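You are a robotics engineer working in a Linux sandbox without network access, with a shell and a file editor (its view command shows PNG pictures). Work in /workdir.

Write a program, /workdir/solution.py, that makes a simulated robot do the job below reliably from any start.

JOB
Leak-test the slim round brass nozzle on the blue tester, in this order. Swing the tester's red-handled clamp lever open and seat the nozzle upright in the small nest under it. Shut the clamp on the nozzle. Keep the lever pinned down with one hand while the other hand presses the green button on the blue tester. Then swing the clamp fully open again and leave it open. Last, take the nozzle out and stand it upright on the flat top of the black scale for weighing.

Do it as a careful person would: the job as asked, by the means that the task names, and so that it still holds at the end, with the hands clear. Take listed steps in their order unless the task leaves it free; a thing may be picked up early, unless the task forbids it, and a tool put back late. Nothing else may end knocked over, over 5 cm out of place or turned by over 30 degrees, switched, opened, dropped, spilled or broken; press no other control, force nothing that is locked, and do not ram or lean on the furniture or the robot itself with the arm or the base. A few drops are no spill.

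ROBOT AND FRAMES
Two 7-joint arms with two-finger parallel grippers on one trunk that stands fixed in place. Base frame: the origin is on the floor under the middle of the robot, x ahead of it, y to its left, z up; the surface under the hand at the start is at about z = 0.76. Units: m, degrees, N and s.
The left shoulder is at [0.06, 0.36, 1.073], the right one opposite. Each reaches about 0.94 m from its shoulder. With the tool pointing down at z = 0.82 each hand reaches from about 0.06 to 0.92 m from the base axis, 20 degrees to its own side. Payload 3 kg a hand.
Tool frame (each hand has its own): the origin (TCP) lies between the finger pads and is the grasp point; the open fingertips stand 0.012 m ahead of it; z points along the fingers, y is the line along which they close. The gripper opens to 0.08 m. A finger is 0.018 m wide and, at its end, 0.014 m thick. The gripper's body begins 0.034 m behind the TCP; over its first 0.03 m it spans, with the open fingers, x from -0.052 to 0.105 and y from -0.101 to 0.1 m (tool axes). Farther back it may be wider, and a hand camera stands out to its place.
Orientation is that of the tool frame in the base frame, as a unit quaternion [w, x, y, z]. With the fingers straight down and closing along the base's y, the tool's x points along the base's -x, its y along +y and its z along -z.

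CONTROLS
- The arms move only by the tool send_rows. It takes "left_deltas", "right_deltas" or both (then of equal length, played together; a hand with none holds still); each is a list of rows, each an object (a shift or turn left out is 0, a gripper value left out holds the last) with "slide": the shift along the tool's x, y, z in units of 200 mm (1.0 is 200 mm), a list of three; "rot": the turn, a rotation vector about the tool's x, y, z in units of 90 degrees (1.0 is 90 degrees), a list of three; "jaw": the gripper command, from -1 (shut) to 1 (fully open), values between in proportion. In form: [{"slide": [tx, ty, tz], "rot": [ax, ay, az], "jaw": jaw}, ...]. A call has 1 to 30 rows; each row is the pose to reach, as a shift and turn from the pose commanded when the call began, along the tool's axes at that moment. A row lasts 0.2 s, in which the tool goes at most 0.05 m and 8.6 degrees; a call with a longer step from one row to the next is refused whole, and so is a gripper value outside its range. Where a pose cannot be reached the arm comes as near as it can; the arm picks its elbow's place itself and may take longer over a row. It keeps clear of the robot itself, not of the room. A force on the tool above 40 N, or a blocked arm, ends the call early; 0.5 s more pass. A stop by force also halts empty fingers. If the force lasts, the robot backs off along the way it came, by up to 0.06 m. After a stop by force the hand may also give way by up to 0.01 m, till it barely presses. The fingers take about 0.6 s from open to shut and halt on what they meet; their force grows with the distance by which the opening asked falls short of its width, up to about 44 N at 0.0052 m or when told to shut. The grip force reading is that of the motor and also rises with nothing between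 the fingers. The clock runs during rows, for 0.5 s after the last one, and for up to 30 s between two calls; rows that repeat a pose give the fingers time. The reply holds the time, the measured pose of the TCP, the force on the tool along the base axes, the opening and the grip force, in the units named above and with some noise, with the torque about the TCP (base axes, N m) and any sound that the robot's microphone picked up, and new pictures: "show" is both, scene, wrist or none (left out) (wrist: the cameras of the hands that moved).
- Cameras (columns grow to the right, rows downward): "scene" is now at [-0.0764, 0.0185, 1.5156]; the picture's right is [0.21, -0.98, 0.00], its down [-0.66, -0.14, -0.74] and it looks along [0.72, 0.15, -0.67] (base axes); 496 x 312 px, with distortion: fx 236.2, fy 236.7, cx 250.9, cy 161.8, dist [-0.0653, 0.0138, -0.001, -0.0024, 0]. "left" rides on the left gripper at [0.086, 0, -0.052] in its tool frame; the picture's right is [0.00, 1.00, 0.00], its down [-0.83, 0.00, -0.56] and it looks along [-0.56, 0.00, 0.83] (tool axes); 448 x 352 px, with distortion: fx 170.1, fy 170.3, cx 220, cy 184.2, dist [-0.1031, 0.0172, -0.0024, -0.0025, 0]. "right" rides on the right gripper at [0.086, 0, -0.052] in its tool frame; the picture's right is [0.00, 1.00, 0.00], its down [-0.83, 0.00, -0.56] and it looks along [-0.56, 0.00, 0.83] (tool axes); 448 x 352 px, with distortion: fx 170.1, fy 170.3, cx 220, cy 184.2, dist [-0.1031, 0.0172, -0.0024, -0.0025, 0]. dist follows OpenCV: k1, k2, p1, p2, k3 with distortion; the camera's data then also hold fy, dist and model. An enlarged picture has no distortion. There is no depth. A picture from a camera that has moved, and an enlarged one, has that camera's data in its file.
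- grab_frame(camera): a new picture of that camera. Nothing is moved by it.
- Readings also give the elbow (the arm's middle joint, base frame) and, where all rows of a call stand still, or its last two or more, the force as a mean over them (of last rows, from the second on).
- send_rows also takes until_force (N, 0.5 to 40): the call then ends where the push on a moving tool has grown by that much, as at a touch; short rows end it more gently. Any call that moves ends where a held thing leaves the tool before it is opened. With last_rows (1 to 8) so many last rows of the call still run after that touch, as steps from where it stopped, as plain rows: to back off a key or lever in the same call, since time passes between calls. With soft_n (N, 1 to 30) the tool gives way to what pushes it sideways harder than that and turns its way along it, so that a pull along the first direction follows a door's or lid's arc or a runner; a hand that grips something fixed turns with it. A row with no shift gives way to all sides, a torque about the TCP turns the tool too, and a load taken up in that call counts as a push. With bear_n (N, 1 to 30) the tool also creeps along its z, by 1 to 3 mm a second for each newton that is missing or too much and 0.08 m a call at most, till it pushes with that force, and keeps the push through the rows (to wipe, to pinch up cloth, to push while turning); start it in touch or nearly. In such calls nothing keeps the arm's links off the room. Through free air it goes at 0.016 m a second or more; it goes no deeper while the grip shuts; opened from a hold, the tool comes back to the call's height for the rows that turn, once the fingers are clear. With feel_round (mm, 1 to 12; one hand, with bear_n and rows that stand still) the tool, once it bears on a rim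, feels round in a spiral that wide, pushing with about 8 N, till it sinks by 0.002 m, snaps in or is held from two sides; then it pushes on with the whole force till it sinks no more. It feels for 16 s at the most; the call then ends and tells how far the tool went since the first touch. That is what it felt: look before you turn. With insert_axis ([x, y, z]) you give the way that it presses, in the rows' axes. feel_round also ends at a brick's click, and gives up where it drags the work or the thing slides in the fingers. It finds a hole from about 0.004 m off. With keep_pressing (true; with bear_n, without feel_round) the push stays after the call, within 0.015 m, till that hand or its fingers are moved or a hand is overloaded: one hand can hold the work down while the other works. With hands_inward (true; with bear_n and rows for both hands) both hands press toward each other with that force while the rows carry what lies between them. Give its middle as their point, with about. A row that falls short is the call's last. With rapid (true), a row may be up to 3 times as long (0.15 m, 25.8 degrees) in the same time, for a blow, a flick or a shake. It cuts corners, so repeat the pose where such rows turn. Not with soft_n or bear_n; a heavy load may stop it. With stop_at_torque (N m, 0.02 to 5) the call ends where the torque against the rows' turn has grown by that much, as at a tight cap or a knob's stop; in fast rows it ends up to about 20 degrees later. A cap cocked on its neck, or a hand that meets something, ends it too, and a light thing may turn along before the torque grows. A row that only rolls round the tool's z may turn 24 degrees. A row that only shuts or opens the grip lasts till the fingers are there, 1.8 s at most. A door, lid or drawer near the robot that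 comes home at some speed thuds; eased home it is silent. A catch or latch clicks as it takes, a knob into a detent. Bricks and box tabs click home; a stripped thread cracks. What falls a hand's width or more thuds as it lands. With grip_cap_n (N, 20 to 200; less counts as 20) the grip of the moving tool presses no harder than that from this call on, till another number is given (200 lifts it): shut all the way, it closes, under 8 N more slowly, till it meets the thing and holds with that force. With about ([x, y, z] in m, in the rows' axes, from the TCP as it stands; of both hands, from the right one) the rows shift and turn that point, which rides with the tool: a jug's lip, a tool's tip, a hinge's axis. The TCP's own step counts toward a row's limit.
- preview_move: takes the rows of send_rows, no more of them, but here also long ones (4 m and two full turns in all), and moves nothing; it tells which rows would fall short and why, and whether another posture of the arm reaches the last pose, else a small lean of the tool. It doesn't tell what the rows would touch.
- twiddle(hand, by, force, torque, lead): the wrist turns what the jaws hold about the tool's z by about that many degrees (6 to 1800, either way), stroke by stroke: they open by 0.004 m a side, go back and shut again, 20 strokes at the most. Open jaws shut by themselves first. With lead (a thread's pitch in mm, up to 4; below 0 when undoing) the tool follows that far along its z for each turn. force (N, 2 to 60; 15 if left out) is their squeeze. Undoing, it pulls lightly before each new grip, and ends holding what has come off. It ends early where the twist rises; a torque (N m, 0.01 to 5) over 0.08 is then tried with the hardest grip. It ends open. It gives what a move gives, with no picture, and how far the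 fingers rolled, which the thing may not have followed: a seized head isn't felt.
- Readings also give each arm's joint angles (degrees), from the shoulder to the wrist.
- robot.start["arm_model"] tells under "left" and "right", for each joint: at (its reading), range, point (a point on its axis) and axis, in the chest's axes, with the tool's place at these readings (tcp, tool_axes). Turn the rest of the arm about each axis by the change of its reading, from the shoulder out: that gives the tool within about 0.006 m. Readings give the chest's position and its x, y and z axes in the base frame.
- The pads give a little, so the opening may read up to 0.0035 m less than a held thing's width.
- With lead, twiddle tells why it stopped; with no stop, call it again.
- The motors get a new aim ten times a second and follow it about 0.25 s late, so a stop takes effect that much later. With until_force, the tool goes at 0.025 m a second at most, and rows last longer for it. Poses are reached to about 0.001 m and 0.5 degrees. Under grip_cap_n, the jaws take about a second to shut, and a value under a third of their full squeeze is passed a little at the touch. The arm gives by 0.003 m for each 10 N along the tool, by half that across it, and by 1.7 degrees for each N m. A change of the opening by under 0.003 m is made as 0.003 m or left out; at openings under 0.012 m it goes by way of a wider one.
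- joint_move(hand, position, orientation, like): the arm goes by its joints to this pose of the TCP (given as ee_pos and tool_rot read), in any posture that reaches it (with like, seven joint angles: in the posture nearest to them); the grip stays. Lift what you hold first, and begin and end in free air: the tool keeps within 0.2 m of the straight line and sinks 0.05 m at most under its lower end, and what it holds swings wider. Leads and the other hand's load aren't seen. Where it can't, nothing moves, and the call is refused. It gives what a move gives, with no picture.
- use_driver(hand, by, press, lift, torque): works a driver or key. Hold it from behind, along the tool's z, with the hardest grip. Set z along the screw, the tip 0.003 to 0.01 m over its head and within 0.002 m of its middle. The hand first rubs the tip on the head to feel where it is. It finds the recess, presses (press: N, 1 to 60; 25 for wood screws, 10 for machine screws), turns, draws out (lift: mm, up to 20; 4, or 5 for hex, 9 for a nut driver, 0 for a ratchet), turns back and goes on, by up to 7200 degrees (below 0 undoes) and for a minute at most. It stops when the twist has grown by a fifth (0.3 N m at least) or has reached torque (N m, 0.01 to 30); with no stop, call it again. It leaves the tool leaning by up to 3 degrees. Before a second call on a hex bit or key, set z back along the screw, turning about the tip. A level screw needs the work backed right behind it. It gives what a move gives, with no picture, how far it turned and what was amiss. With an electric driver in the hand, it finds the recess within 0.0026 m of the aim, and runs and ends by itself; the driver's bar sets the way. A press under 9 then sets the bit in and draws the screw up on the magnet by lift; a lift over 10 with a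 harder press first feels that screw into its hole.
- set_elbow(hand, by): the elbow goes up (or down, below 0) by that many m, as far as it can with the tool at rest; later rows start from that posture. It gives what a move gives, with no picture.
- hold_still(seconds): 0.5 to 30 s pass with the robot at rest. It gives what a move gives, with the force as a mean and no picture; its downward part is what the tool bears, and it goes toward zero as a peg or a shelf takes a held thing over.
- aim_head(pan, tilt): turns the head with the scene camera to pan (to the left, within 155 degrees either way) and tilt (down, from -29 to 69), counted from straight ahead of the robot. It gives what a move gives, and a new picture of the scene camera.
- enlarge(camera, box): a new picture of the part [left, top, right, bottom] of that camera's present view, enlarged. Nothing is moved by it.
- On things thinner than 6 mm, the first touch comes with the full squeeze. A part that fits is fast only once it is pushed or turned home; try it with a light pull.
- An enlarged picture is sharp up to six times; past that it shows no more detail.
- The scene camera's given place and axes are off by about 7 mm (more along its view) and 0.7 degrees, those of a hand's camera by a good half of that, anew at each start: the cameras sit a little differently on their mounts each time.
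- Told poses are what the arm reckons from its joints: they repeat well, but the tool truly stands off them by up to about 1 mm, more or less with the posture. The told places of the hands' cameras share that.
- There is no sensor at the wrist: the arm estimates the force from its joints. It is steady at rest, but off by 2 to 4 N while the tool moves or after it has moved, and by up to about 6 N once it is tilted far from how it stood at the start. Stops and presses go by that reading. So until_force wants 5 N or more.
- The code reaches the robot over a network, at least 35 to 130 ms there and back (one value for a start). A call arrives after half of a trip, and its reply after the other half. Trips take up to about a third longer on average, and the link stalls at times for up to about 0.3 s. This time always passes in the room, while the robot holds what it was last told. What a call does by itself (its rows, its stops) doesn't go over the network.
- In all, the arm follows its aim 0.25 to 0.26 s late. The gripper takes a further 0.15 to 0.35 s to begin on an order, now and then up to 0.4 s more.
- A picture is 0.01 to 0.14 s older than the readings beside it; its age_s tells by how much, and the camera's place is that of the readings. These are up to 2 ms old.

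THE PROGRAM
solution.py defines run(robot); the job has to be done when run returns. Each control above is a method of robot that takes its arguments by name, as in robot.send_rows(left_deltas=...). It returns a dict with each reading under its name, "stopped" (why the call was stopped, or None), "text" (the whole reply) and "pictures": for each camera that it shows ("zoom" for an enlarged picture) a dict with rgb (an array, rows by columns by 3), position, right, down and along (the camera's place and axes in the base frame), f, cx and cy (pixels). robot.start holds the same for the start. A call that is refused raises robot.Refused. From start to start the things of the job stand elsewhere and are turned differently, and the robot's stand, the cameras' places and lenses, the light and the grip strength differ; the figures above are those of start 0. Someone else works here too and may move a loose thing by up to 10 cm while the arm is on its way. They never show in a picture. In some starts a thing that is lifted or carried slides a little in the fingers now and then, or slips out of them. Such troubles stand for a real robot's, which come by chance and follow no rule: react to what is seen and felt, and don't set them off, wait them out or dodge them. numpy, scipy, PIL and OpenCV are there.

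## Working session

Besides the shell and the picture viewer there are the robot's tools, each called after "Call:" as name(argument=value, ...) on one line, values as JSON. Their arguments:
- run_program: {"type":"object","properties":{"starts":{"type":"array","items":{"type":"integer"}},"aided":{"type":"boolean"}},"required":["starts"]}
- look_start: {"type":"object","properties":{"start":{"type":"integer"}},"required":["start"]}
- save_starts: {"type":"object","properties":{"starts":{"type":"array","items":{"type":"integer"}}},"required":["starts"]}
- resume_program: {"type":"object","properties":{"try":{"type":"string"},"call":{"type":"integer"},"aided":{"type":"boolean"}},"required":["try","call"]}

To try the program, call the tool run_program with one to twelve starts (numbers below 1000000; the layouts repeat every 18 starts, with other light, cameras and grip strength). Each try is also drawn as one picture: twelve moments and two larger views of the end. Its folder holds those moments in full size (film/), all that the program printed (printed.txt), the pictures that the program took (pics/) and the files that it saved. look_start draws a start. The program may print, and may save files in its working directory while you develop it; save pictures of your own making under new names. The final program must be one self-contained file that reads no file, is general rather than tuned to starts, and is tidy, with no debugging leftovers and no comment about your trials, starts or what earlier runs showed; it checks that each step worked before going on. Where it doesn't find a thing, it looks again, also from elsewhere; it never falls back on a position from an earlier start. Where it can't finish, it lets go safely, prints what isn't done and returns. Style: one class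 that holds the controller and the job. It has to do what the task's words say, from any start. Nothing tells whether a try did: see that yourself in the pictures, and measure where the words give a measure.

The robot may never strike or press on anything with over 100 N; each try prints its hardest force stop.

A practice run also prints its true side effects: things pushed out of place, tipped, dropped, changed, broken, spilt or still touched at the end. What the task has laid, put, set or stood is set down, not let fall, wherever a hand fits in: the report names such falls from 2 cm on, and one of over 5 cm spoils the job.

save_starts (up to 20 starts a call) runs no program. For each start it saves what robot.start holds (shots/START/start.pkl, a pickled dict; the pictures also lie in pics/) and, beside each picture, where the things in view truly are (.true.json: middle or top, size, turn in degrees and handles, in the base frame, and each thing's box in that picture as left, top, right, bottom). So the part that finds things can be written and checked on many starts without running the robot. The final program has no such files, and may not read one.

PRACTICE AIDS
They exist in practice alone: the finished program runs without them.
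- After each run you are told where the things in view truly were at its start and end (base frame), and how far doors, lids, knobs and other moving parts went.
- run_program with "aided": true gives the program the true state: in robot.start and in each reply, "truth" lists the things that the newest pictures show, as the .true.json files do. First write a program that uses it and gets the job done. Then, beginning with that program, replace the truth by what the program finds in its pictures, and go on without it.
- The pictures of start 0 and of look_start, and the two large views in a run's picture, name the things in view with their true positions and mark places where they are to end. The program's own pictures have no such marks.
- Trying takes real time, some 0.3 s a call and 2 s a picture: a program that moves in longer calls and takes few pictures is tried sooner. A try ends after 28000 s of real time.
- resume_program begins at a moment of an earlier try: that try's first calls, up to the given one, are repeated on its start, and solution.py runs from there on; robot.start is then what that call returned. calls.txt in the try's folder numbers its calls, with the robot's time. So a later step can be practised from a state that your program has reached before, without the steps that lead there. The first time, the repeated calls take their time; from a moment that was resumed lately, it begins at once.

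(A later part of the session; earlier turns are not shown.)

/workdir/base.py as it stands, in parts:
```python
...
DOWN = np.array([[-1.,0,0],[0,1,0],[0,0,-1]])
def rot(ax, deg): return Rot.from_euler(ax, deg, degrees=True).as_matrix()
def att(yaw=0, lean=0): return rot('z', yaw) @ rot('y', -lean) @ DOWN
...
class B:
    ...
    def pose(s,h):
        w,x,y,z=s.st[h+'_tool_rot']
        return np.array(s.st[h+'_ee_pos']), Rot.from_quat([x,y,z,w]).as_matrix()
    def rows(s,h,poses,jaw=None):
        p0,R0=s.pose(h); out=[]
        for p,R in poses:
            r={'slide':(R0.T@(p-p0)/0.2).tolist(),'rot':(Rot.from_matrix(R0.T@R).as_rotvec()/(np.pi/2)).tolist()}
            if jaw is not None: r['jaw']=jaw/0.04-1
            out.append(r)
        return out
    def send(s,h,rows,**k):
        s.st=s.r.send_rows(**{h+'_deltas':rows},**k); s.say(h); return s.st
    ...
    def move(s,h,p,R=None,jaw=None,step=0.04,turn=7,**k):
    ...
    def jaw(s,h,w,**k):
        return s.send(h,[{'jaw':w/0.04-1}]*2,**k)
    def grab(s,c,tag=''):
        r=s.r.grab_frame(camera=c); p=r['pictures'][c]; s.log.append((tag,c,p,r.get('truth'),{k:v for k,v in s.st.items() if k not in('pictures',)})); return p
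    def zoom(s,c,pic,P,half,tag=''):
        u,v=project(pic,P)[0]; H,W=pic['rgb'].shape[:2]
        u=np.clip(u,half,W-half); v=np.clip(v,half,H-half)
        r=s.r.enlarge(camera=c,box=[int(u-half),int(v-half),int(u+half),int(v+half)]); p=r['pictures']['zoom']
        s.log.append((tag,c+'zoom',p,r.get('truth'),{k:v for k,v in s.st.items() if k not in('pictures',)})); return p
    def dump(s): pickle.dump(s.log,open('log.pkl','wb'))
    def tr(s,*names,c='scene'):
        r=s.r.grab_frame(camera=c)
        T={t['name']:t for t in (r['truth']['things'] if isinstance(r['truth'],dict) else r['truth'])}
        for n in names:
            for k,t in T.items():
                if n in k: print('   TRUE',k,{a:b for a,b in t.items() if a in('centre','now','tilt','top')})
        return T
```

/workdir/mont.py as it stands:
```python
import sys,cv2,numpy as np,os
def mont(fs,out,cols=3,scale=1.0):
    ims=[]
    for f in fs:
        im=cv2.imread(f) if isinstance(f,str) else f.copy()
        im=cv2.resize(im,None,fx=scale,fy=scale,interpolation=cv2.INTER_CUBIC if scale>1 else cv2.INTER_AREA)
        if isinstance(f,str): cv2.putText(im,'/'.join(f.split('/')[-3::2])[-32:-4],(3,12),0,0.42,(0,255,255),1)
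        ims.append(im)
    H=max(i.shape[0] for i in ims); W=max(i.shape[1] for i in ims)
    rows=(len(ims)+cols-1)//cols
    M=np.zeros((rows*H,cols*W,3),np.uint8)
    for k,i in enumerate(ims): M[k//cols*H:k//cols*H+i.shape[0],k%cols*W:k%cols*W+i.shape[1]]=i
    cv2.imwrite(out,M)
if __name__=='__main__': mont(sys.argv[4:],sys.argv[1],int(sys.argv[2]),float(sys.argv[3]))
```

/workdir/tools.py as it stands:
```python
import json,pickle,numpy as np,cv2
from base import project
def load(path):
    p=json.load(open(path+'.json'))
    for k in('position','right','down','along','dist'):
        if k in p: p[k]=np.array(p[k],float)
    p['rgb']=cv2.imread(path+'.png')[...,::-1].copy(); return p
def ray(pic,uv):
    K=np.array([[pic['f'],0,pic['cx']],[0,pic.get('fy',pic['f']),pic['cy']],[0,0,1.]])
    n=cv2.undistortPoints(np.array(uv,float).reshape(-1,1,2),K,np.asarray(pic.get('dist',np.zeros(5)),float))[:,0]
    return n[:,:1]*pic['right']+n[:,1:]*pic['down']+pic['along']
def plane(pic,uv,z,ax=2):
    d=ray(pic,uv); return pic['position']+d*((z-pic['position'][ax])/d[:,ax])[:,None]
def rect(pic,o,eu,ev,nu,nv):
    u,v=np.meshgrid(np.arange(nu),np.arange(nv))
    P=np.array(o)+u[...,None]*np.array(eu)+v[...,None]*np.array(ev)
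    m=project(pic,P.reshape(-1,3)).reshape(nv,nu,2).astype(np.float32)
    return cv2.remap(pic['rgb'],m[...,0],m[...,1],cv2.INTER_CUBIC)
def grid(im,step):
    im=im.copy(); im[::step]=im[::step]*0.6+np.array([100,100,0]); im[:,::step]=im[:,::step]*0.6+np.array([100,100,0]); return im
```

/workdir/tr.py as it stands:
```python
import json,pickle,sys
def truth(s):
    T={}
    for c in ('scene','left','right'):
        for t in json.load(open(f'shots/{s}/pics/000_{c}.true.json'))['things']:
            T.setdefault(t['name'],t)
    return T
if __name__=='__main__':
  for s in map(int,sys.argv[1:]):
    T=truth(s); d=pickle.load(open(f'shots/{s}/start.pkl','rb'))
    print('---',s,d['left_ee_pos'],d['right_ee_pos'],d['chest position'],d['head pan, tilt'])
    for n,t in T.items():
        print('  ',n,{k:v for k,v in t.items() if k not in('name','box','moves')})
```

Call:
run_program(starts=[17], aided=true)

```text
start 17: the program ran to its end; ended at 57 s after 60 calls; force stops 0; side effects: test clamp is still touched; picture: runs/008_start17/film.png
truly, at the start (base frame, m): leak tester clamp middle [0.632, -0.1, 0.868], turned to -0.0 degrees (shut 0.0, open 100.0); brass nozzle middle [0.412, -0.096, 0.785], turned -19.0 degrees; leak tester nest top [0.635, -0.1, 0.795], turned -90.0 degrees; leak test start button middle [0.615, -0.235, 0.808], slid to -0.0 (shut 0.0, open 0.005); parts scale pan top [0.625, 0.13, 0.778], turned -90.0 degrees; full carton left flap middle [0.472, -0.407, 0.844], turned to 258.0 degrees (shut 0.0, open 240.0)
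truly, at the end (base frame, m): leak tester clamp middle [0.635, -0.1, 0.892], turned to 13.2 degrees (shut 0.0, open 100.0); brass nozzle middle [0.412, -0.096, 0.785], turned -19.0 degrees; leak tester nest top [0.635, -0.1, 0.795], turned -90.0 degrees; leak test start button middle [0.615, -0.235, 0.808], slid to -0.0 (shut 0.0, open 0.005); parts scale pan top [0.625, 0.13, 0.778], turned -90.0 degrees; full carton left flap middle [0.472, -0.407, 0.844], turned to 258.0 degrees (shut 0.0, open 240.0); parts scale tare button middle [0.521, 0.075, 0.779], slid to -0.0 (shut 0.0, open 0.002); full carton back flap middle [0.646, -0.508, 0.84], turned to 260.0 degrees (shut 0.0, open 240.0); parts scale middle [0.607, 0.13, 0.769], turned -90.0 degrees; full carton middle [0.472, -0.508, 0.822], turned -90.0 degrees; cardboard divider middle [0.472, -0.508, 0.792], turned -90.0 degrees; right drawer selector middle [0.89, -0.265, 0.853], turned to 0.0 degrees (shut -50.0, open 50.0); left shuttle selector middle [0.89, -0.39, 0.853], turned to 50.0 degrees (shut -50.0, open 50.0); left drawer selector middle [0.89, -0.14, 0.853], turned to 0.0 degrees (shut -50.0, open 50.0); index table button middle [0.892, -0.04, 0.848], slid to -0.0 (shut 0.0, open 0.005); full carton right flap middle [0.472, -0.609, 0.844], turned to 258.0 degrees (shut 0.0, open 240.0)
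truly, parts that move: leak tester clamp turns from 0 (shut) to 100 (open) degrees: -0 at the start, -0 to 13.2 on the way, 13.2 at the end; leak test start button slides from 0 (shut) to 5 (open) mm: -0 at the start, -0 to -0 on the way, -0 at the end; full carton left flap turns from 0 (shut) to 240 (open) degrees: 258 at the start, 258 to 258 on the way, 258 at the end; full carton back flap turns from 0 (shut) to 240 (open) degrees: 260 at the start, 260 to 260 on the way, 260 at the end; parts scale tare button slides from 0 (shut) to 2 (open) mm: -0 at the start, -0 to -0 on the way, -0 at the end; right drawer selector turns from -50 (shut) to 50 (open) degrees: 0 at the start, 0 to 0 on the way, 0 at the end; left shuttle selector turns from -50 (shut) to 50 (open) degrees: 50 at the start, 50 to 50 on the way, 50 at the end; upper bench drawer slides from 0 (shut) to 390 (open) mm: 0 at the start, 0 to 0 on the way, 0 at the end
   TRUE brass nozzle {'centre': [0.412, -0.096, 0.785], 'tilt': 0}
right t 3.5 [0.6053, -0.3006, 0.9554] [ -0.5 -39.9  90.6] F [1.4, 0.2, 2.0] T [-0.18, -0.08, 0.21] op 0.0799 0.1 J [17.8, 13.4, -23.0, 123.0, 53.1, 62.2, -128.8] stop None {}
left t 6.0 [0.5427, -0.101, 0.9573] [0.1 0.  0. ] F [-0.9, 2.9, -0.5] T [-0.34, -0.15, -0.11] op 0.05 0.1 J [31.2, 27.9, 14.4, 97.7, -8.2, 55.5, 48.7] stop None {}
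0 0.0207 [0.5424, -0.1004, 0.8775] [0.1, -0.9, 1.1]
0.008 0.0204 [0.5434, -0.1002, 0.8689] [-0.8, 1.2, 0.1]
0.012 0.0184 [0.5435, -0.1001, 0.8653] [1.4, -1.2, -1.3]
0.016 0.0 [0.5421, -0.0998, 0.8599] [-0.4, -0.5, -1.7]
0.019 0.0 [0.5434, -0.1002, 0.8578] [0.1, 1.1, 0.0]
0.021 0.0 [0.5441, -0.1002, 0.8562] [0.0, 3.4, -1.2]
a -0.0 z 0.8593 Ft 0.6 Fr 0.4 Fy -0.9 Ty 0.02 0.0  []
a -0.0 z 0.8598 Ft -6.5 Fr -0.7 Fy -2.2 Ty 0.11 0.0  []
a -0.0 z 0.8598 Ft -14.4 Fr 1.9 Fy -2.2 Ty 0.16 0.0  []
a -0.0 z 0.8598 Ft -19.9 Fr -0.0 Fy -3.9 Ty 0.22 0.0  []
a -0.0 z 0.8599 Ft -28.0 Fr 0.7 Fy 0.2 Ty 0.26 0.0  []
a 0.7 z 0.8621 Ft -29.5 Fr 0.3 Fy 0.5 Ty 0.31 0.0  []
a 1.8 z 0.8655 Ft -29.1 Fr 1.7 Fy 1.1 Ty 0.35 0.0  []
a 2.5 z 0.8681 Ft -30.3 Fr 0.8 Fy 0.6 Ty 0.35 0.0  []
a 6.1 z 0.8789 Ft -13.9 Fr 5.1 Fy 6.4 Ty 0.16 0.0  []
a 10.4 z 0.8922 Ft -1.3 Fr 5.1 Fy 3.7 Ty -0.03 0.0  []
a 11.3 z 0.8947 Ft -2.4 Fr 2.7 Fy 3.0 Ty 0.16 0.0  []
a 11.5 z 0.8947 Ft 2.1 Fr -0.1 Fy -4.0 Ty -0.13 0.0  []
a 11.4 z 0.8945 Ft 0.5 Fr 0.3 Fy -4.7 Ty -0.10 0.0  []
a 12.0 z 0.8975 Ft -1.4 Fr 2.4 Fy -2.1 Ty -0.03 0.0  []
a 13.2 z 0.9010 Ft -1.5 Fr 0.5 Fy -1.5 Ty -0.05 0.0  []
```

```bash
cd /workdir; head -10 runs/008*/printed.txt | tail -7; python3 mont.py pics/a.png 2 1.3 runs/008*/pics/*zoom.png
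```

```text
0 0.0207 [0.5424, -0.1004, 0.8775] [0.1, -0.9, 1.1]
0.008 0.0204 [0.5434, -0.1002, 0.8689] [-0.8, 1.2, 0.1]
0.012 0.0184 [0.5435, -0.1001, 0.8653] [1.4, -1.2, -1.3]
0.016 0.0 [0.5421, -0.0998, 0.8599] [-0.4, -0.5, -1.7]
0.019 0.0 [0.5434, -0.1002, 0.8578] [0.1, 1.1, 0.0]
0.021 0.0 [0.5441, -0.1002, 0.8562] [0.0, 3.4, -1.2]
a -0.0 z 0.8593 Ft 0.6 Fr 0.4 Fy -0.9 Ty 0.02 0.0  []
```

View /workdir/pics/a.png

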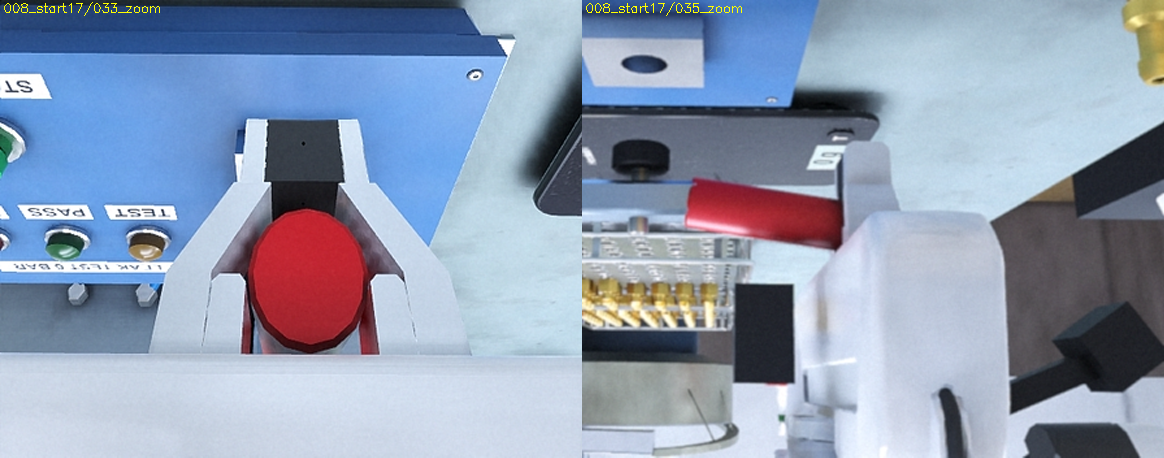

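```bash
cd /workdir
cat base.py > solution.py; cat >> solution.py <<'E'
class Stop(Exception): pass
class J(B):
    def say(s,h):
        st=s.st
        print(h,'t',st['t'],st[h+'_ee_pos'],np.round(Rot.from_matrix(s.pose(h)[1]@DOWN.T).as_euler('xyz',degrees=True),1),'F',st[h+'_force'],'op',st[h+'_opening'],st[h+'_grasp_force'],'J',np.round(st[h+'_joint angles']).astype(int),st['stopped'] or '',st.get('heard',''),file=s.f)
    def note(s,*a): print(*a,file=s.f)
    def truth(s,c,name):
        s.grab(c,name)
        T={t['name']:t for t in s.log[-1][3]}
        t=T.get(name); s.note('  TRUE',t and {a:b for a,b in t.items() if a in('name','centre','now','tilt','top')})
        if t is None: raise Stop('no '+name)
        return t
    def go(s,*a,**k):
        s.move(*a,**k)
        if s.st['stopped']: raise Stop(s.st['stopped'])
    def path(s,h,poses,**k):
        s.send(h,s.rows(h,poses),**k)
        if s.st['stopped']: raise Stop(s.st['stopped'])
    def nudge(s,h,d,n=3,hold=2,turn=None,**k):
        R=s.pose(h)[1]; turn=np.zeros(3) if turn is None else turn
        return s.send(h,[{'slide':(R.T@d*min(i/n,1)/0.2).tolist(),'rot':(R.T@turn*min(i/n,1)/90).tolist()} for i in range(1,n+hold+1)],**k)
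    def F(s,h): return np.array(s.st[h+'_force'])
    def park(s,h): s.go(h,[0.48,0.38 if h=='left' else -0.40,1.15],att())
    def hp(s,a): return s.P+rot('y',a)@[-0.192,0,0.010]
    def ring(s,a):
        R=att(0,-a-9); return s.hp(a)+0.020*R[:,2],R
    def pad(s,a): return s.hp(a),att(0,(a-18)*0.5)
    def ease(s,h,goal):
        F0=s.F0
        for i in range(30):
            p,R=s.pose(h); r=p-0.017*R[:,2]-s.P; r[1]=0; rad=np.linalg.norm(r); r/=rad; t=np.cross([0,1,0],r)
            a=np.degrees(np.arctan2(r[2],-r[0])-np.arctan2(0.010,0.192))
            F=s.F(h)-F0; side=F-t*(F@t)
            s.note('  ease a %.1f Ft %.1f'%(a,F@t),side.round(1))
            if goal>0 and a>goal-1: return
            if goal<=0 and a<2 and F@t>-6: return
            d=(1.2 if a<7 else min(5,goal-a)) if goal>0 else (-1.2 if a<13 else 12-a)
            if goal>0 and a<1 and F@t>-10: d=2
            lean=np.degrees(np.arctan2(-R[0,2],-R[2,2]))
            s.nudge(h,(rot('y',d)@r-r)*rad+side*0.00012,turn=np.array([0,np.clip(a+9-lean+(d if a>7 else 0),-6,6),0]))
            if s.st['stopped']: raise Stop(s.st['stopped'])
    def swing(s,h,a0,a1):
        n=int(np.ceil(abs(a1-a0)/4))
        s.path(h,[s.pad(a) for a in np.linspace(a0,a1,n+1)[1:]])
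    def open(s,h):
        p,R=s.ring(0); s.go(h,p-0.07*R[:,2],R,jaw=0.045); s.go(h,p,R,step=0.015); s.F0=s.F(h)
        s.jaw(h,0,grip_cap_n=200); s.ease(h,18); s.jaw(h,0.045)
        p,R=s.pose(h); s.go(h,p-0.02*R[:,2]); a=s.truth(h,'leak tester clamp')['now']
        s.go(h,*s.pad(a)); s.jaw(h,0,grip_cap_n=20); s.swing(h,a,100.3); s.jaw(h,0.045,grip_cap_n=200)
        p,R=s.pose(h); s.go(h,p-0.07*R[:,2]); s.go(h,s.N+[-0.05,0,0.3],att()); s.truth(h,'leak tester clamp')
    def shut(s,h):
        s.go(h,s.N+[-0.05,0,0.3],att())
        p,R=s.pad(100); s.go(h,p-0.07*R[:,2],R,jaw=0.045); s.go(h,p,R,step=0.02); s.jaw(h,0,grip_cap_n=20)
        s.swing(h,100,18); s.jaw(h,0.045,grip_cap_n=200); a=s.truth(h,'leak tester clamp')['now']
        p,R=s.ring(a); s.go(h,s.hp(a),R); s.go(h,p,R,step=0.01); s.F0=s.F(h); s.jaw(h,0); s.ease(h,0); s.jaw(h,0.045)
        p,R=s.pose(h); s.go(h,p-0.07*R[:,2]); s.truth(h,'leak tester clamp')
    def peek(s,h,P,half,tag):
        t=s.truth(h,'brass nozzle'); s.zoom(h,s.log[-1][2],t['centre'] if P is None else P,half,tag); return np.array(t['centre'])
    def scene(s,tag):
        p=s.grab('scene',tag); s.zoom('scene',p,s.N+[0.02,-0.03,0.08],55,tag)
        return p,{t['name']:t for t in s.log[-2][3]}
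    def job(s):
        T={t['name']:t for t in s.st['truth']}
        N=s.N=np.array(T['leak tester nest']['top']); s.P=N+[0.1,0,0.072]; BT=N+[-0.02,-0.135,0.017]
        s.park('left'); s.park('right'); s.r.aim_head(pan=0,tilt=52)
        p,T=s.scene('first'); s.zoom('scene',p,T['brass nozzle']['centre'],26,'nozzle')
        for h in('right','left'):
            sg=1 if h=='left' else -1
            for yaw,lean,z in((-110,0,0.24),(-90,25,0.15),(-30,-20,0.14),(30,0,0.15)):
                s.go(h,N+[0,-0.11,z],att(yaw*sg,lean)); s.grab(h,'survey')
            if h=='right': s.park(h)
        s.open('left'); s.park('left'); p,T=s.scene('opened')
        Z=np.array(T['brass nozzle']['centre'])
        h=min(('left','right'),key=lambda h:abs(np.hypot(Z[0]-0.06,Z[1]-(0.36 if h=='left' else -0.36))-0.55))
        R=att(-90 if Z[1]<N[1]-0.16 else -30 if h=='left' else 30)
        s.go(h,Z+[0,0,0.16],R,jaw=0.05)
        for i in range(4):
            Z=s.peek(h,None,40,'hover'); 
            if Z[1]<N[1]-0.16: R=att(-90)
            s.go(h,[Z[0],Z[1],s.pose(h)[0][2]],R); s.go(h,Z+[0,0,0.06],R); Z2=s.peek(h,None,45,'low')
            if np.linalg.norm(Z2-Z)<0.002: break
        s.go(h,Z+[0,0,0.015],R,step=0.015); s.peek(h,None,60,'pre'); s.jaw(h,0); s.peek(h,None,60,'gripped')
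        s.go(h,Z+[0,0,0.03],R,step=0.01); s.peek(h,None,60,'held')
        z=Z[2]+0.03
        s.go(h,[N[0]-0.13,N[1],z],R,step=0.025); R=att()
        s.go(h,N+[-0.13,0,0.062],R,step=0.025);s.go(h,N+[-0.03,0,0.062],R,step=0.025)
        Z=s.peek(h,None,60,'held'); s.zoom(h,s.log[-2][2],N+[0,0,0.01],50,'nest')
        s.go(h,s.pose(h)[0]+N+[0,0,0.04]-Z,R,step=0.015); Z=s.peek(h,N+[0,0,0.03],70,'over')
        s.nudge(h,(N-Z)*[1,1,0]); s.nudge(h,np.array([0,0,-0.02]),n=12,hold=0,until_force=6); s.peek(h,None,60,'in')
        s.jaw(h,0.04); s.go(h,N+[0,0,0.08],R,step=0.015); s.peek(h,None,50,'seated')
        s.go(h,N+[-0.08,0,0.14],R)
        s.park(h); s.scene('seated')
        s.shut('left')
        R=att(-90,10); top=s.hp(0)+[0.012,0,0.021]
        s.go('left',top+[0,0,0.03],att(-90,0),jaw=0);s.go('left',top+[0,0,0.006],att(-90,0))
        s.nudge('left',np.zeros(3),n=1,hold=10,bear_n=14,keep_pressing=True); s.note(s.st['text'][-300:])
        R=att(90,12)
        s.go('right',BT+[0,-0.08,0.2],R,jaw=0); s.go('right',BT+[0,0,0.03],R,step=0.025); s.grab('right','button')
        s.nudge('right',np.array([0,0,-0.03]),n=12,hold=0,until_force=10); s.truth('right','leak test start button'); s.say('left')
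        s.st=s.r.hold_still(seconds=1); s.say('right'); s.truth('right','leak test start button')
        s.go('right',BT+[0,-0.02,0.08],R); s.grab('right','lamps'); s.st=s.r.hold_still(seconds=3); s.say('left'); s.grab('right','lamps')
        s.go('right',BT+[0,-0.08,0.2],R); s.park('right')
        s.go('left',top+[0,0,0.05]); s.park('left'); s.scene('shut'); s.open('left'); s.park('left'); p,T=s.scene('opened')
        h='left'; R=att()
        s.go(h,N+[-0.08,0,0.14],R,jaw=0.05); s.go(h,N+[0,0,0.08],R); Z=s.peek(h,None,50,'seated')
        s.go(h,Z+[0,0,0.015],R,step=0.015); s.jaw(h,0); s.go(h,Z+[0,0,0.035],R,step=0.006); s.peek(h,None,60,'held')
        S=np.array(T['parts scale pan']['top'])
        s.go(h,N+[-0.02,0.17,0.06],R,step=0.025); S=np.array(s.truth(h,'parts scale pan')['top'])
        s.go(h,S+[0,0,0.052],R,step=0.025); s.peek(h,None,60,'held'); s.truth(h,'parts scale pan'); s.grab('scene','overscale')
        s.nudge(h,np.array([0,0,-0.02]),n=12,hold=0,until_force=6); s.jaw(h,0.04); s.go(h,S+[0,0,0.1],R,step=0.02); s.peek(h,None,50,'weigh')
        s.park(h); s.scene('end')
def run(robot):
    j=J(robot); j.f=open('trace.txt','w')
    try: j.job(); print('done')
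    except Stop as e:
        print('STOP',e,j.st['t']); j.grab('left','stop'); j.grab('right','stop'); j.grab('scene','stop')
    j.dump(); j.f.close()
E
cp solution.py aided1.py
```

```text
(no output)
```

Call:
run_program(starts=[17], aided=true)

```text
start 17: the program ran to its end; ended at 228 s after 168 calls; force stops 0; side effects: brass nozzle was let fall 4 cm into its place; picture: runs/009_start17/film.png
truly, at the start (base frame, m): leak tester clamp middle [0.632, -0.1, 0.868], turned to -0.0 degrees (shut 0.0, open 100.0); brass nozzle middle [0.412, -0.096, 0.785], turned -19.0 degrees; leak tester nest top [0.635, -0.1, 0.795], turned -90.0 degrees; leak test start button middle [0.615, -0.235, 0.808], slid to -0.0 (shut 0.0, open 0.005); parts scale pan top [0.625, 0.13, 0.778], turned -90.0 degrees; full carton left flap middle [0.472, -0.407, 0.844], turned to 258.0 degrees (shut 0.0, open 240.0)
truly, at the end (base frame, m): leak tester clamp middle [0.752, -0.1, 0.968], turned to 98.9 degrees (shut 0.0, open 100.0); brass nozzle middle [0.617, 0.057, 0.803], turned 15.0 degrees; leak tester nest top [0.635, -0.1, 0.795], turned -90.0 degrees; leak test start button middle [0.615, -0.235, 0.808], slid to -0.0 (shut 0.0, open 0.005); parts scale pan top [0.625, 0.13, 0.778], turned -90.0 degrees; parts scale middle [0.607, 0.13, 0.769], turned -90.0 degrees; parts scale tare button middle [0.521, 0.075, 0.779], slid to -0.0 (shut 0.0, open 0.002); index table button middle [0.892, -0.04, 0.848], slid to -0.0 (shut 0.0, open 0.005); full carton left flap middle [0.472, -0.407, 0.844], turned to 258.0 degrees (shut 0.0, open 240.0); left drawer selector middle [0.89, -0.14, 0.853], turned to 0.0 degrees (shut -50.0, open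 50.0); full carton middle [0.472, -0.508, 0.822], turned -90.0 degrees; brass fitting middle [0.472, -0.44, 0.788], turned -62.0 degrees; brass fitting middle [0.508, -0.44, 0.788], turned -85.0 degrees; brass fitting middle [0.436, -0.44, 0.788], turned -39.0 degrees; full carton back flap middle [0.646, -0.508, 0.84], turned to 260.0 degrees (shut 0.0, open 240.0); full carton right flap middle [0.472, -0.609, 0.844], turned to 258.0 degrees (shut 0.0, open 240.0)
truly, parts that move: leak tester clamp turns from 0 (shut) to 100 (open) degrees: -0 at the start, -0 to 98.9 on the way, 98.9 at the end; leak test start button slides from 0 (shut) to 5 (open) mm: -0 at the start, -0 to 4.3 on the way, -0 at the end; full carton left flap turns from 0 (shut) to 240 (open) degrees: 258 at the start, 258 to 258 on the way, 258 at the end; full carton back flap turns from 0 (shut) to 240 (open) degrees: 260 at the start, 260 to 260 on the way, 260 at the end; full carton right flap turns from 0 (shut) to 240 (open) degrees: 258 at the start, 258 to 258 on the way, 258 at the end; full carton front flap turns from 0 (shut) to 240 (open) degrees: 260 at the start, 260 to 260 on the way, 260 at the end; right drawer selector turns from -50 (shut) to 50 (open) degrees: 0 at the start, 0 to 0 on the way, 0 at the end; left drawer selector turns from -50 (shut) to 50 (open) degrees: 0 at the start, 0 to 0 on the way, 0 at the end
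STOP stopped in row 7 (left hand): the held thing left the tool; the commanded pose is now the measured one 227.8
```

```bash
cd /workdir; cat runs/009*/trace.txt | sed 's/  */ /g; s/, /,/g' | cut -c1-220 | awk '/ease/{printf "%s |", substr($0,7); e=1; next} {if(e==1){e=0; if($0!~/stop|click/)next} print}' | head -120
```

```text
left t 2.7 [0.48,0.3798,1.1498] [0. 0. 0.] F [0.4,1.4,0.3] op 0.0799 0.1 J [ 6 -25 -8 132 -4 72 0] 
right t 4.3 [0.4797,-0.4013,1.1499] [0. 0.1 0. ] F [0.6,-0.3,0.5] op 0.0799 0.1 J [ 0 -25 -4 132 -2 73 -4] 
right t 9.4 [0.6355,-0.2091,1.0355] [-1.000e-01 -1.000e-01 1.101e+02] F [-0.3,-0.8,1.0] op 0.0799 0.1 J [ 15 10 0 111 0 59 -96] 
right t 11.1 [0.6352,-0.2108,0.9458] [ -0.4 -24.8 90.2] F [2.0,0.6,1.1] op 0.0799 0.0 J [ 7 16 3 119 34 46 -105] 
right t 14.1 [0.6349,-0.2092,0.9348] [ 0.2 20.1 30. ] F [-0.8,0.2,0.5] op 0.0799 0.0 J [ 26 28 -11 98 0 74 -15] 
right t 16.6 [0.6351,-0.2104,0.9446] [ 0.1 -0.1 -30.1] F [0.1,-0.6,-1.1] op 0.0799 0.0 J [ 35 18 -21 116 8 47 39] 
right t 19.6 [0.4819,-0.3982,1.1511] [-0.3 0.2 0.3] F [0.7,-0.5,0.8] op 0.0799 0.1 J [ 28 -28 -28 131 -13 74 6] 
left t 23.8 [0.6274,-0.1834,1.0401] [-1.000e-01 -1.000e-01 -1.054e+02] F [1.3,2.4,1.4] op 0.0799 0.0 J [ 40 63 13 24 -12 94 -60] 
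left t 25.7 [0.6343,-0.2115,0.9463] [ 0.3 -24.8 -89.9] F [0.1,1.0,-0.1] op 0.0799 0.0 J [ 31 49 17 71 8 45 -55] 
left t 27.8 [0.6348,-0.2094,0.9392] [ -6.2 -3.4 -61. ] F [0.2,0.5,-0.1] op 0.0799 0.0 J [ 42 71 4 25 4 83 -18] 
left t 31.0 [0.633,-0.2083,0.9431] [-1.2 0. 13.9] F [0.6,1.9,0.1] op 0.0799 0.0 J [46 71 -5 24 6 84 58] 
left t 32.9 [0.55,-0.0997,0.9266] [-0.2 8.9 -0. ] F [1.0,0.7,-0.2] op 0.0449 0.0 J [38 34 5 91 4 62 40] 
left t 34.5 [0.54,-0.1001,0.858] [0. 9.2 0.1] F [-1.1,1.5,0.2] op 0.0449 0.0 J [38 39 5 94 4 55 40] 
left t 36.9 [0.5394,-0.1001,0.8573] [0. 9.2 0.1] F [-0.3,0.8,0.7] op 0.0 22.4 J [38 39 5 94 4 55 40] 
a -0.9 Ft 0.5 [ 0.8 -0.7 -0. ] |a 0.4 Ft -4.2 [ 2.1 -2.5 -0.1] |a 0.3 Ft -18.0 [ 6.2 -5.8 -0.4] |a 0.4 Ft -24.4 [ 7.9 -7.3 -0.5] |a 0.9 Ft -26.7 [ 3.7 -4.3 -0.3] |a 2.2 Ft -29.7 [ 0.8 -1.5 -0.1] |a 3.4 Ft -29.3 [-1.6 -1.5 0.2] |a 9.8 Ft -2.6 [-1.9 4.9 0.4] |a 14.8 Ft -1.5 [ 0.5 3.7 -0.1] |a 17.6 Ft -0.3 [ 1.1 -0.7 -0.4] |left t 53.5 [0.5605,-0.1014,0.9349] [ 0. 23.9 0.1] F [-0.9,0.8,-0.7] op 0.0449 0.0 J [33 44 8 71 9 83 37] 
 TRUE {'name': 'leak tester clamp','centre': [0.638,-0.1,0.899],'now': 17.6}
left t 55.0 [0.5548,-0.1001,0.9356] [-0.1 -0.1 0. ] F [0.0,1.4,-0.7] op 0.0449 0.1 J [40 30 3 96 -2 53 44] 
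left t 57.2 [0.5547,-0.1003,0.9344] [ 0. -0.1 0. ] F [-0.8,2.9,0.1] op 0.0207 17.2 J [40 30 3 96 -2 53 44] 
left t 62.0 [0.7795,-0.1003,1.0566] [ -0.2 -40.9 -0.2] F [1.1,2.7,3.2] op 0.0211 17.7 J [ 42 45 -11 66 -25 38 52] 
left t 63.4 [0.7798,-0.1001,1.0539] [ 0.1 -41.1 -0.1] F [0.0,4.7,-1.0] op 0.0449 0.1 J [ 42 45 -11 67 -26 37 53] 
left t 64.5 [0.7336,-0.0999,1.107] [ 0.1 -41.2 -0.1] F [1.7,3.7,-1.6] op 0.0449 0.0 J [ 46 34 -12 77 -28 39 55] 
left t 66.3 [0.5846,-0.1007,1.0949] [ 0.3 0.1 -0.1] F [-0.4,1.4,0.3] op 0.0449 0.0 J [40 27 2 77 -1 76 42] 
 TRUE {'name': 'leak tester clamp','centre': [0.752,-0.1,0.968],'now': 98.9}
left t 69.6 [0.4795,0.3807,1.1474] [-0.3 0.2 -0.1] F [0.9,1.0,0.1] op 0.0449 0.0 J [ 20 -27 -19 133 -9 73 5] 
left t 73.9 [0.4156,-0.0956,0.9459] [ -0.1 0.1 -29.8] F [-0.4,1.7,0.2] op 0.05 0.1 J [ 44 14 8 120 -3 46 24] 
 TRUE {'name': 'brass nozzle','centre': [0.412,-0.096,0.785],'tilt': 0}
left t 75.6 [0.4112,-0.0964,0.9456] [ 0.2 -0.4 -29.8] F [0.1,2.8,1.0] op 0.05 0.0 J [ 45 14 8 121 -3 46 25] 
left t 76.8 [0.4116,-0.0961,0.8446] [ -0.1 0.2 -30.3] F [-0.2,2.4,0.5] op 0.05 0.0 J [ 47 25 5 122 -4 34 25] 
 TRUE {'name': 'brass nozzle','centre': [0.412,-0.096,0.785],'tilt': 0}
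left t 78.1 [0.4122,-0.0958,0.7998] [ 0.3 -0.2 -29.7] F [-0.4,1.9,1.0] op 0.05 0.1 J [ 48 30 4 121 -5 29 26] 
 TRUE {'name': 'brass nozzle','centre': [0.412,-0.096,0.785],'tilt': 0}
left t 79.7 [0.4122,-0.0958,0.8002] [ 0.3 -0.2 -29.7] F [-0.3,1.8,1.4] op 0.015 28.7 J [ 48 30 4 121 -5 29 26] 
 TRUE {'name': 'brass nozzle','centre': [0.412,-0.095,0.785],'tilt': 0}
left t 81.0 [0.4118,-0.096,0.8149] [ 0.1 0.3 -30.3] F [0.2,2.0,-2.1] op 0.015 29.2 J [ 47 29 5 121 -4 31 25] 
 TRUE {'name': 'brass nozzle','centre': [0.412,-0.096,0.8],'tilt': 0}
left t 82.7 [0.5049,-0.0997,0.8145] [ -0.1 -0. -29.7] F [-2.3,1.4,-1.8] op 0.015 29.5 J [ 42 36 4 106 -4 37 19] 
left t 84.3 [0.5048,-0.1007,0.8574] [ 0. -0.2 -0.5] F [0.3,1.9,-1.7] op 0.015 29.0 J [ 47 32 -1 107 1 41 45] 
left t 85.8 [0.6054,-0.0989,0.8561] [-0.2 0.2 0.1] F [-0.3,1.8,0.2] op 0.015 29.1 J [41 43 -2 86 2 50 39] 
 TRUE {'name': 'brass nozzle','centre': [0.605,-0.099,0.841],'tilt': 0}
left t 87.5 [0.6346,-0.1,0.8499] [-0.1 0.1 0.1] F [-0.1,1.4,0.0] op 0.015 28.8 J [40 48 -2 78 2 53 38] 
 TRUE {'name': 'brass nozzle','centre': [0.635,-0.1,0.835],'tilt': 0}
left t 89.2 [0.6348,-0.0999,0.8504] [-0.2 0.1 0.1] F [0.4,1.3,-0.5] op 0.015 28.4 J [40 48 -2 78 2 53 38] 
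left t 92.4 [0.6357,-0.1006,0.8349] [-0.1 0.1 0.1] F [0.3,1.4,0.5] op 0.015 28.7 J [40 50 -2 78 2 52 38] stopped in row 12 (left hand): the force on the tool changed by as much as was asked; the commanded pose now lies o
 TRUE {'name': 'brass nozzle','centre': [0.636,-0.1,0.82],'tilt': 0}
left t 93.9 [0.6357,-0.1006,0.8349] [-0.1 0.1 0.1] F [0.4,1.4,0.5] op 0.0398 0.0 J [40 50 -2 78 2 52 38] 
left t 95.1 [0.6346,-0.0999,0.8745] [ 0.3 -0. 0.1] F [-0.4,1.5,-0.9] op 0.0398 0.1 J [40 46 -2 78 1 56 38] 
 TRUE {'name': 'brass nozzle','centre': [0.636,-0.1,0.82],'tilt': 0}
left t 96.6 [0.5547,-0.0992,0.936] [-0. -0.3 0.1] F [0.3,1.6,-1.6] op 0.0398 0.1 J [44 30 -1 97 0 53 43] 
left t 100.0 [0.483,0.3807,1.1486] [-0.3 -0. -0.1] F [0.0,1.3,-0.7] op 0.0398 0.0 J [ 22 -26 -21 132 -9 73 5] 
left t 103.4 [0.5841,-0.0998,1.0927] [0.3 0.3 0.1] F [0.1,2.6,-0.6] op 0.0398 0.1 J [42 27 -1 77 1 76 41] 
left t 105.2 [0.7314,-0.101,1.1086] [ 0. -40.9 -0.4] F [0.1,4.1,-1.2] op 0.0449 0.1 J [ 48 34 -14 77 -26 39 54] 
left t 106.5 [0.7792,-0.0998,1.0539] [ -0.1 -41.3 0.1] F [-0.6,3.5,-0.6] op 0.0449 0.0 J [ 44 45 -13 67 -24 37 53] 
left t 109.0 [0.7789,-0.1004,1.0532] [ 0.1 -41.3 0.1] F [1.5,3.4,-1.2] op 0.0207 17.3 J [ 44 46 -13 67 -24 37 53] 
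left t 113.8 [0.5562,-0.1004,0.9366] [-0.3 -0.2 0.2] F [1.9,0.0,1.2] op 0.0211 17.9 J [41 30 2 96 -1 53 44] 
left t 115.0 [0.5553,-0.1003,0.9367] [-0.3 0.2 0.2] F [0.5,2.6,-0.2] op 0.0449 0.1 J [41 30 2 96 -1 54 44] 
 TRUE {'name': 'leak tester clamp','centre': [0.638,-0.1,0.9],'now': 17.8}
left t 116.6 [0.5551,-0.0996,0.9341] [ 0.3 26.6 -0.4] F [0.3,0.0,-0.6] op 0.0449 0.2 J [33 45 8 70 11 86 36] 
left t 117.6 [0.5464,-0.0999,0.9183] [ 0.2 26.6 0.2] F [-0.3,0.3,1.4] op 0.0449 0.1 J [33 44 8 74 11 83 36] 
left t 119.2 [0.5464,-0.0997,0.9181] [ 0. 26.6 0.1] F [-0.5,0.3,1.0] op 0.0 22.7 J [33 44 8 74 11 83 36] 
a 17.1 Ft -0.4 [-0. 0. 0.] |a 12.3 Ft -0.9 [ 1. 1.2 -0.3] |a 10.9 Ft -0.5 [-0.8 0.5 0.2] |a 9.7 Ft -0.3 [ 0.5 0.4 -0.1] |a 8.7 Ft -0.3 [ 0.6 -0.9 -0.1] |a 7.4 Ft -1.0 [ 0.5 1. -0.1] |a 2.2 Ft -24.5 [ 6.3 -7.2 -0.6] |left t 130.3 [0.5357,-0.1001,0.8641] [ 0.3 11. 0.5] F [4.5,-5.1,-23.1] op 0.0 22.9 J [38 38 5 93 5 57 40] click
a 1.0 Ft -24.1 [ 6.5 -5.4 -0.5] |a 1.0 Ft -16.9 [ 2.1 -1.5 -0.1] |a 0.9 Ft -13.0 [-4.8 6.3 0.3] |a 0.7 Ft -7.6 [-3.6 3.2 0.2] |a 0.1 Ft -0.6 [-0.8 1.5 0. ] |left t 139.2 [0.548,-0.0996,0.9301] [-0.1 9.8 0.1] F [-1.1,0.4,-1.9] op 0.0449 0.1 J [38 34 5 90 5 64 40] 
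 TRUE {'name': 'leak tester clamp','centre': [0.632,-0.1,0.869],'now': 0.3}
left t 142.5 [0.5556,-0.1004,0.9287] [ 0.2 0.1 -90. ] F [0.6,1.4,0.1] op 0.0 22.2 J [ 28 32 17 96 -12 53 -40] 
left t 143.3 [0.555,-0.1005,0.9028] [ -0.3 0.2 -89.8] F [0.6,0.9,0.2] op 0.0 21.6 J [ 28 34 17 96 -12 51 -40] 
left t 146.1 [0.5548,-0.1007,0.8994] [ -0.3 0. -89.8] F [-2.8,5.1,13.9] op 0.0 21.7 J [ 28 35 17 97 -12 51 -40] 
gles: [27.5,-27.8,-27.6,131.4,-13.2,74.3,6.2]
right_elbow: [0.004,-0.4319,1.387]
left joints allow a turn about the tool's z of: [190.0,-190.0]
chest position: [-0.0004,0.0001,1.0729]
chest axes: [[1.0,0.0,0.0003],[0.0,1.0,-0.0001],[-0.0003,0.0001,1.0]]
head pan,tilt: [0.1,51.9]
right t 150.0 [0.6148,-0.316,1.0122] [ 0. -12. 89.8] F [0.9,-0.1,1.9] op 0.0 21.0 J [ 45 7 -44 121 21 55 -101] 
right t 153.4 [0.6145,-0.2352,0.8426] [ 0. -11.9 90.4] F [0.0,-0.7,1.6] op 0.0 21.0 J [ 3 24 8 124 17 31 -94] 
right t 156.6 [0.6144,-0.235,0.8212] [ -0. -11.9 90.3] F [1.1,-0.5,2.9] op 0.0 21.2 J [ 0 27 11 124 14 28 -93] stopped in row 12 (right hand): the force on the tool changed by as much as was asked; the commanded pose now
 TRUE {'name': 'leak test start button','centre': [0.615,-0.235,0.804],'now': 0.0043}
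left t 156.6 [0.5551,-0.1008,0.8996] [ -0.2 -0.3 -89.9] F [-1.6,3.0,14.1] op 0.0 21.6 J [ 28 35 17 97 -12 50 -40] stopped in row 12 (right hand): the force on the tool changed by as much as was asked; the commanded pose 
right t 158.2 [0.6144,-0.235,0.8212] [ -0. -11.9 90.3] F [1.2,-0.4,2.9] op 0.0 22.0 J [ 0 27 11 124 14 28 -93] 
 TRUE {'name': 'leak test start button','centre': [0.615,-0.235,0.804],'now': 0.0043}
right t 159.5 [0.6148,-0.2557,0.8909] [ 0.1 -11.9 89.8] F [0.5,-1.2,-0.1] op 0.0 21.4 J [ -2 18 11 125 14 37 -93] 
left t 163.2 [0.5551,-0.1009,0.8993] [ -0.1 -0.2 -89.9] F [0.2,2.6,12.8] op 0.0 22.3 J [ 28 34 17 97 -12 50 -40] 
right t 165.4 [0.6155,-0.3153,1.011] [ 0.1 -12.4 89.9] F [0.4,0.6,-0.6] op 0.0 21.0 J [ -7 6 9 122 14 54 -97] 
right t 168.6 [0.4789,-0.399,1.1501] [-0.2 -0.3 0.1] F [-0.7,-0.6,0.6] op 0.0 21.1 J [-18 -26 10 133 4 72 -9] 
left t 169.5 [0.5546,-0.0997,0.9407] [ -0.2 -0.1 -89.9] F [0.2,1.2,-1.5] op 0.0 22.2 J [ 27 31 18 96 -11 55 -40] 
left t 173.7 [0.4797,0.3791,1.1498] [-0.1 -0.2 -0.1] F [0.2,2.1,-0.2] op 0.0 21.6 J [ -1 -25 -2 133 -1 72 -2] 
left t 177.2 [0.5517,-0.0989,0.9259] [0.4 9.1 0.3] F [-0.1,2.2,0.1] op 0.0452 0.0 J [26 36 19 90 -6 63 46] 
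left t 179.6 [0.5398,-0.0997,0.8567] [0. 9.2 0.2] F [-0.9,0.2,0.6] op 0.0452 0.0 J [27 40 18 94 -7 55 46] 
left t 181.2 [0.5393,-0.1003,0.8569] [-0.2 9.2 -0.1] F [-0.1,-0.2,0.8] op 0.0 21.6 J [27 40 19 94 -7 54 46] 
a -1.0 Ft 0.2 [ 0.8 -0.4 -0. ] |a 0.7 Ft -3.1 [ 0.9 1.3 -0.1] |a 0.8 Ft -14.8 [ 2.9 -4.5 -0.2] |a 0.9 Ft -21.9 [ 4. -6.5 -0.3] |a 1.1 Ft -27.8 [ 3.2 -5. -0.2] |a 1.9 Ft -29.5 [ 0.9 -3.1 -0.1] |a 3.0 Ft -29.4 [ 2.5 -2.5 -0.3] |a 5.9 Ft -19.8 [-2.7 4.2 0.4] |a 10.3 Ft -1.9 [ 0.8 4.1 -0.2] |a 15.2 Ft -2.0 [ 0.1 0.6 -0. ] |a 18.0 Ft -0.4 [ 0.8 1.2 -0.3] |left t 199.4 [0.5604,-0.1007,0.9367] [-0.1 26.2 -0. ] F [-0.2,1.3,-0.5] op 0.0456 0.1 J [24 47 22 69 2 86 41] 
 TRUE {'name': 'leak tester clamp','centre': [0.638,-0.1,0.9],'now': 17.8}
left t 201.0 [0.555,-0.0995,0.9353] [-0.1 -0. -0.1] F [0.3,2.7,-0.6] op 0.0456 0.1 J [ 28 31 17 96 -11 54 49] 
left t 203.7 [0.555,-0.1005,0.9353] [-0.1 -0.1 -0.2] F [0.8,2.4,-1.4] op 0.0207 17.9 J [ 28 31 17 96 -11 54 49] 
left t 208.4 [0.7794,-0.1002,1.0567] [ -0.2 -41.2 0.2] F [0.6,-1.9,1.4] op 0.0211 17.5 J [ 35 45 1 66 -37 40 58] 
left t 210.7 [0.7796,-0.1002,1.0567] [ -0.1 -41.1 0.1] F [0.9,3.1,-1.3] op 0.0449 0.1 J [ 35 45 1 66 -37 40 58] 
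left t 211.6 [0.7343,-0.0984,1.1067] [ -0.1 -41.2 0.1] F [2.5,2.5,-1.6] op 0.0449 0.1 J [ 37 34 1 77 -38 41 60] 
left t 213.4 [0.5834,-0.1012,1.0962] [0.1 0.1 0. ] F [1.4,2.1,0.3] op 0.0449 0.1 J [31 28 14 77 -7 76 45] 
 TRUE {'name': 'leak tester clamp','centre': [0.752,-0.1,0.968],'now': 98.9}
left t 216.7 [0.4795,0.3809,1.1493] [-0.2 -0. -0.1] F [1.6,-0.5,0.1] op 0.0449 0.0 J [ 6 -25 -8 133 -3 72 0] 
left t 220.3 [0.5572,-0.1005,0.9338] [0.1 0.2 0. ] F [0.7,2.5,0.2] op 0.05 0.1 J [30 32 14 96 -9 54 48] 
left t 221.5 [0.6353,-0.0993,0.8748] [ 0.1 -0. 0.5] F [0.7,1.5,0.1] op 0.05 0.0 J [ 30 47 12 78 -10 56 44] 
 TRUE {'name': 'brass nozzle','centre': [0.635,-0.1,0.82],'tilt': 0}
left t 222.8 [0.6353,-0.0995,0.8354] [ 0.1 -0.2 -0.1] F [0.3,2.7,0.8] op 0.05 0.1 J [ 30 50 11 78 -11 52 44] 
left t 224.2 [0.6354,-0.0993,0.8354] [ 0.1 -0.2 -0.1] F [0.3,2.3,0.7] op 0.015 29.1 J [ 30 50 11 78 -11 52 44] 
left t 225.6 [0.635,-0.1008,0.8547] [ 0.1 -0.1 -0.1] F [0.5,2.1,-1.5] op 0.015 28.9 J [ 30 49 12 78 -11 54 44] 
 TRUE {'name': 'brass nozzle','centre': [0.635,-0.1,0.839],'tilt': 0}
left t 227.8 [0.6145,0.0709,0.8543] [-0.5 0.3 -0.1] F [0.5,1.1,-0.4] op 0.0 21.1 J [ 17 31 11 110 -8 40 32] stopped in row 7 (left hand): the held thing left the tool; the commanded pose is now the measured one 
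```

```bash
cd /workdir; cat > show.py <<'E'
import sys,pickle,glob,cv2
from mont import mont
# show.py run cols scale tag/cam ...
ims=[]
for d in sorted(glob.glob('runs/'+sys.argv[1]+'*/log.pkl')):
  L=pickle.load(open(d,'rb'))
  for i,(tag,c,p,tr,st) in enumerate(L):
    if f'{tag}/{c}' in sys.argv[4:] or tag in sys.argv[4:] or str(i) in sys.argv[4:] or (tag+'/z' in sys.argv[4:] and 'zoom' in c):
        im=p['rgb'][...,::-1].copy(); cv2.putText(im,f"{d.split('/')[1]} {i} {tag}",(3,14),0,0.5,(0,255,255),1); ims.append(im)
mont(ims,'pics/a.png',int(sys.argv[2]),float(sys.argv[3]))
E
python3 show.py 009 4 0.8 held/z nest over/z seated/leftzoom lamps "leak test start button" first/scene opened/scenezoom stop/left
```

```text
(no output)
```

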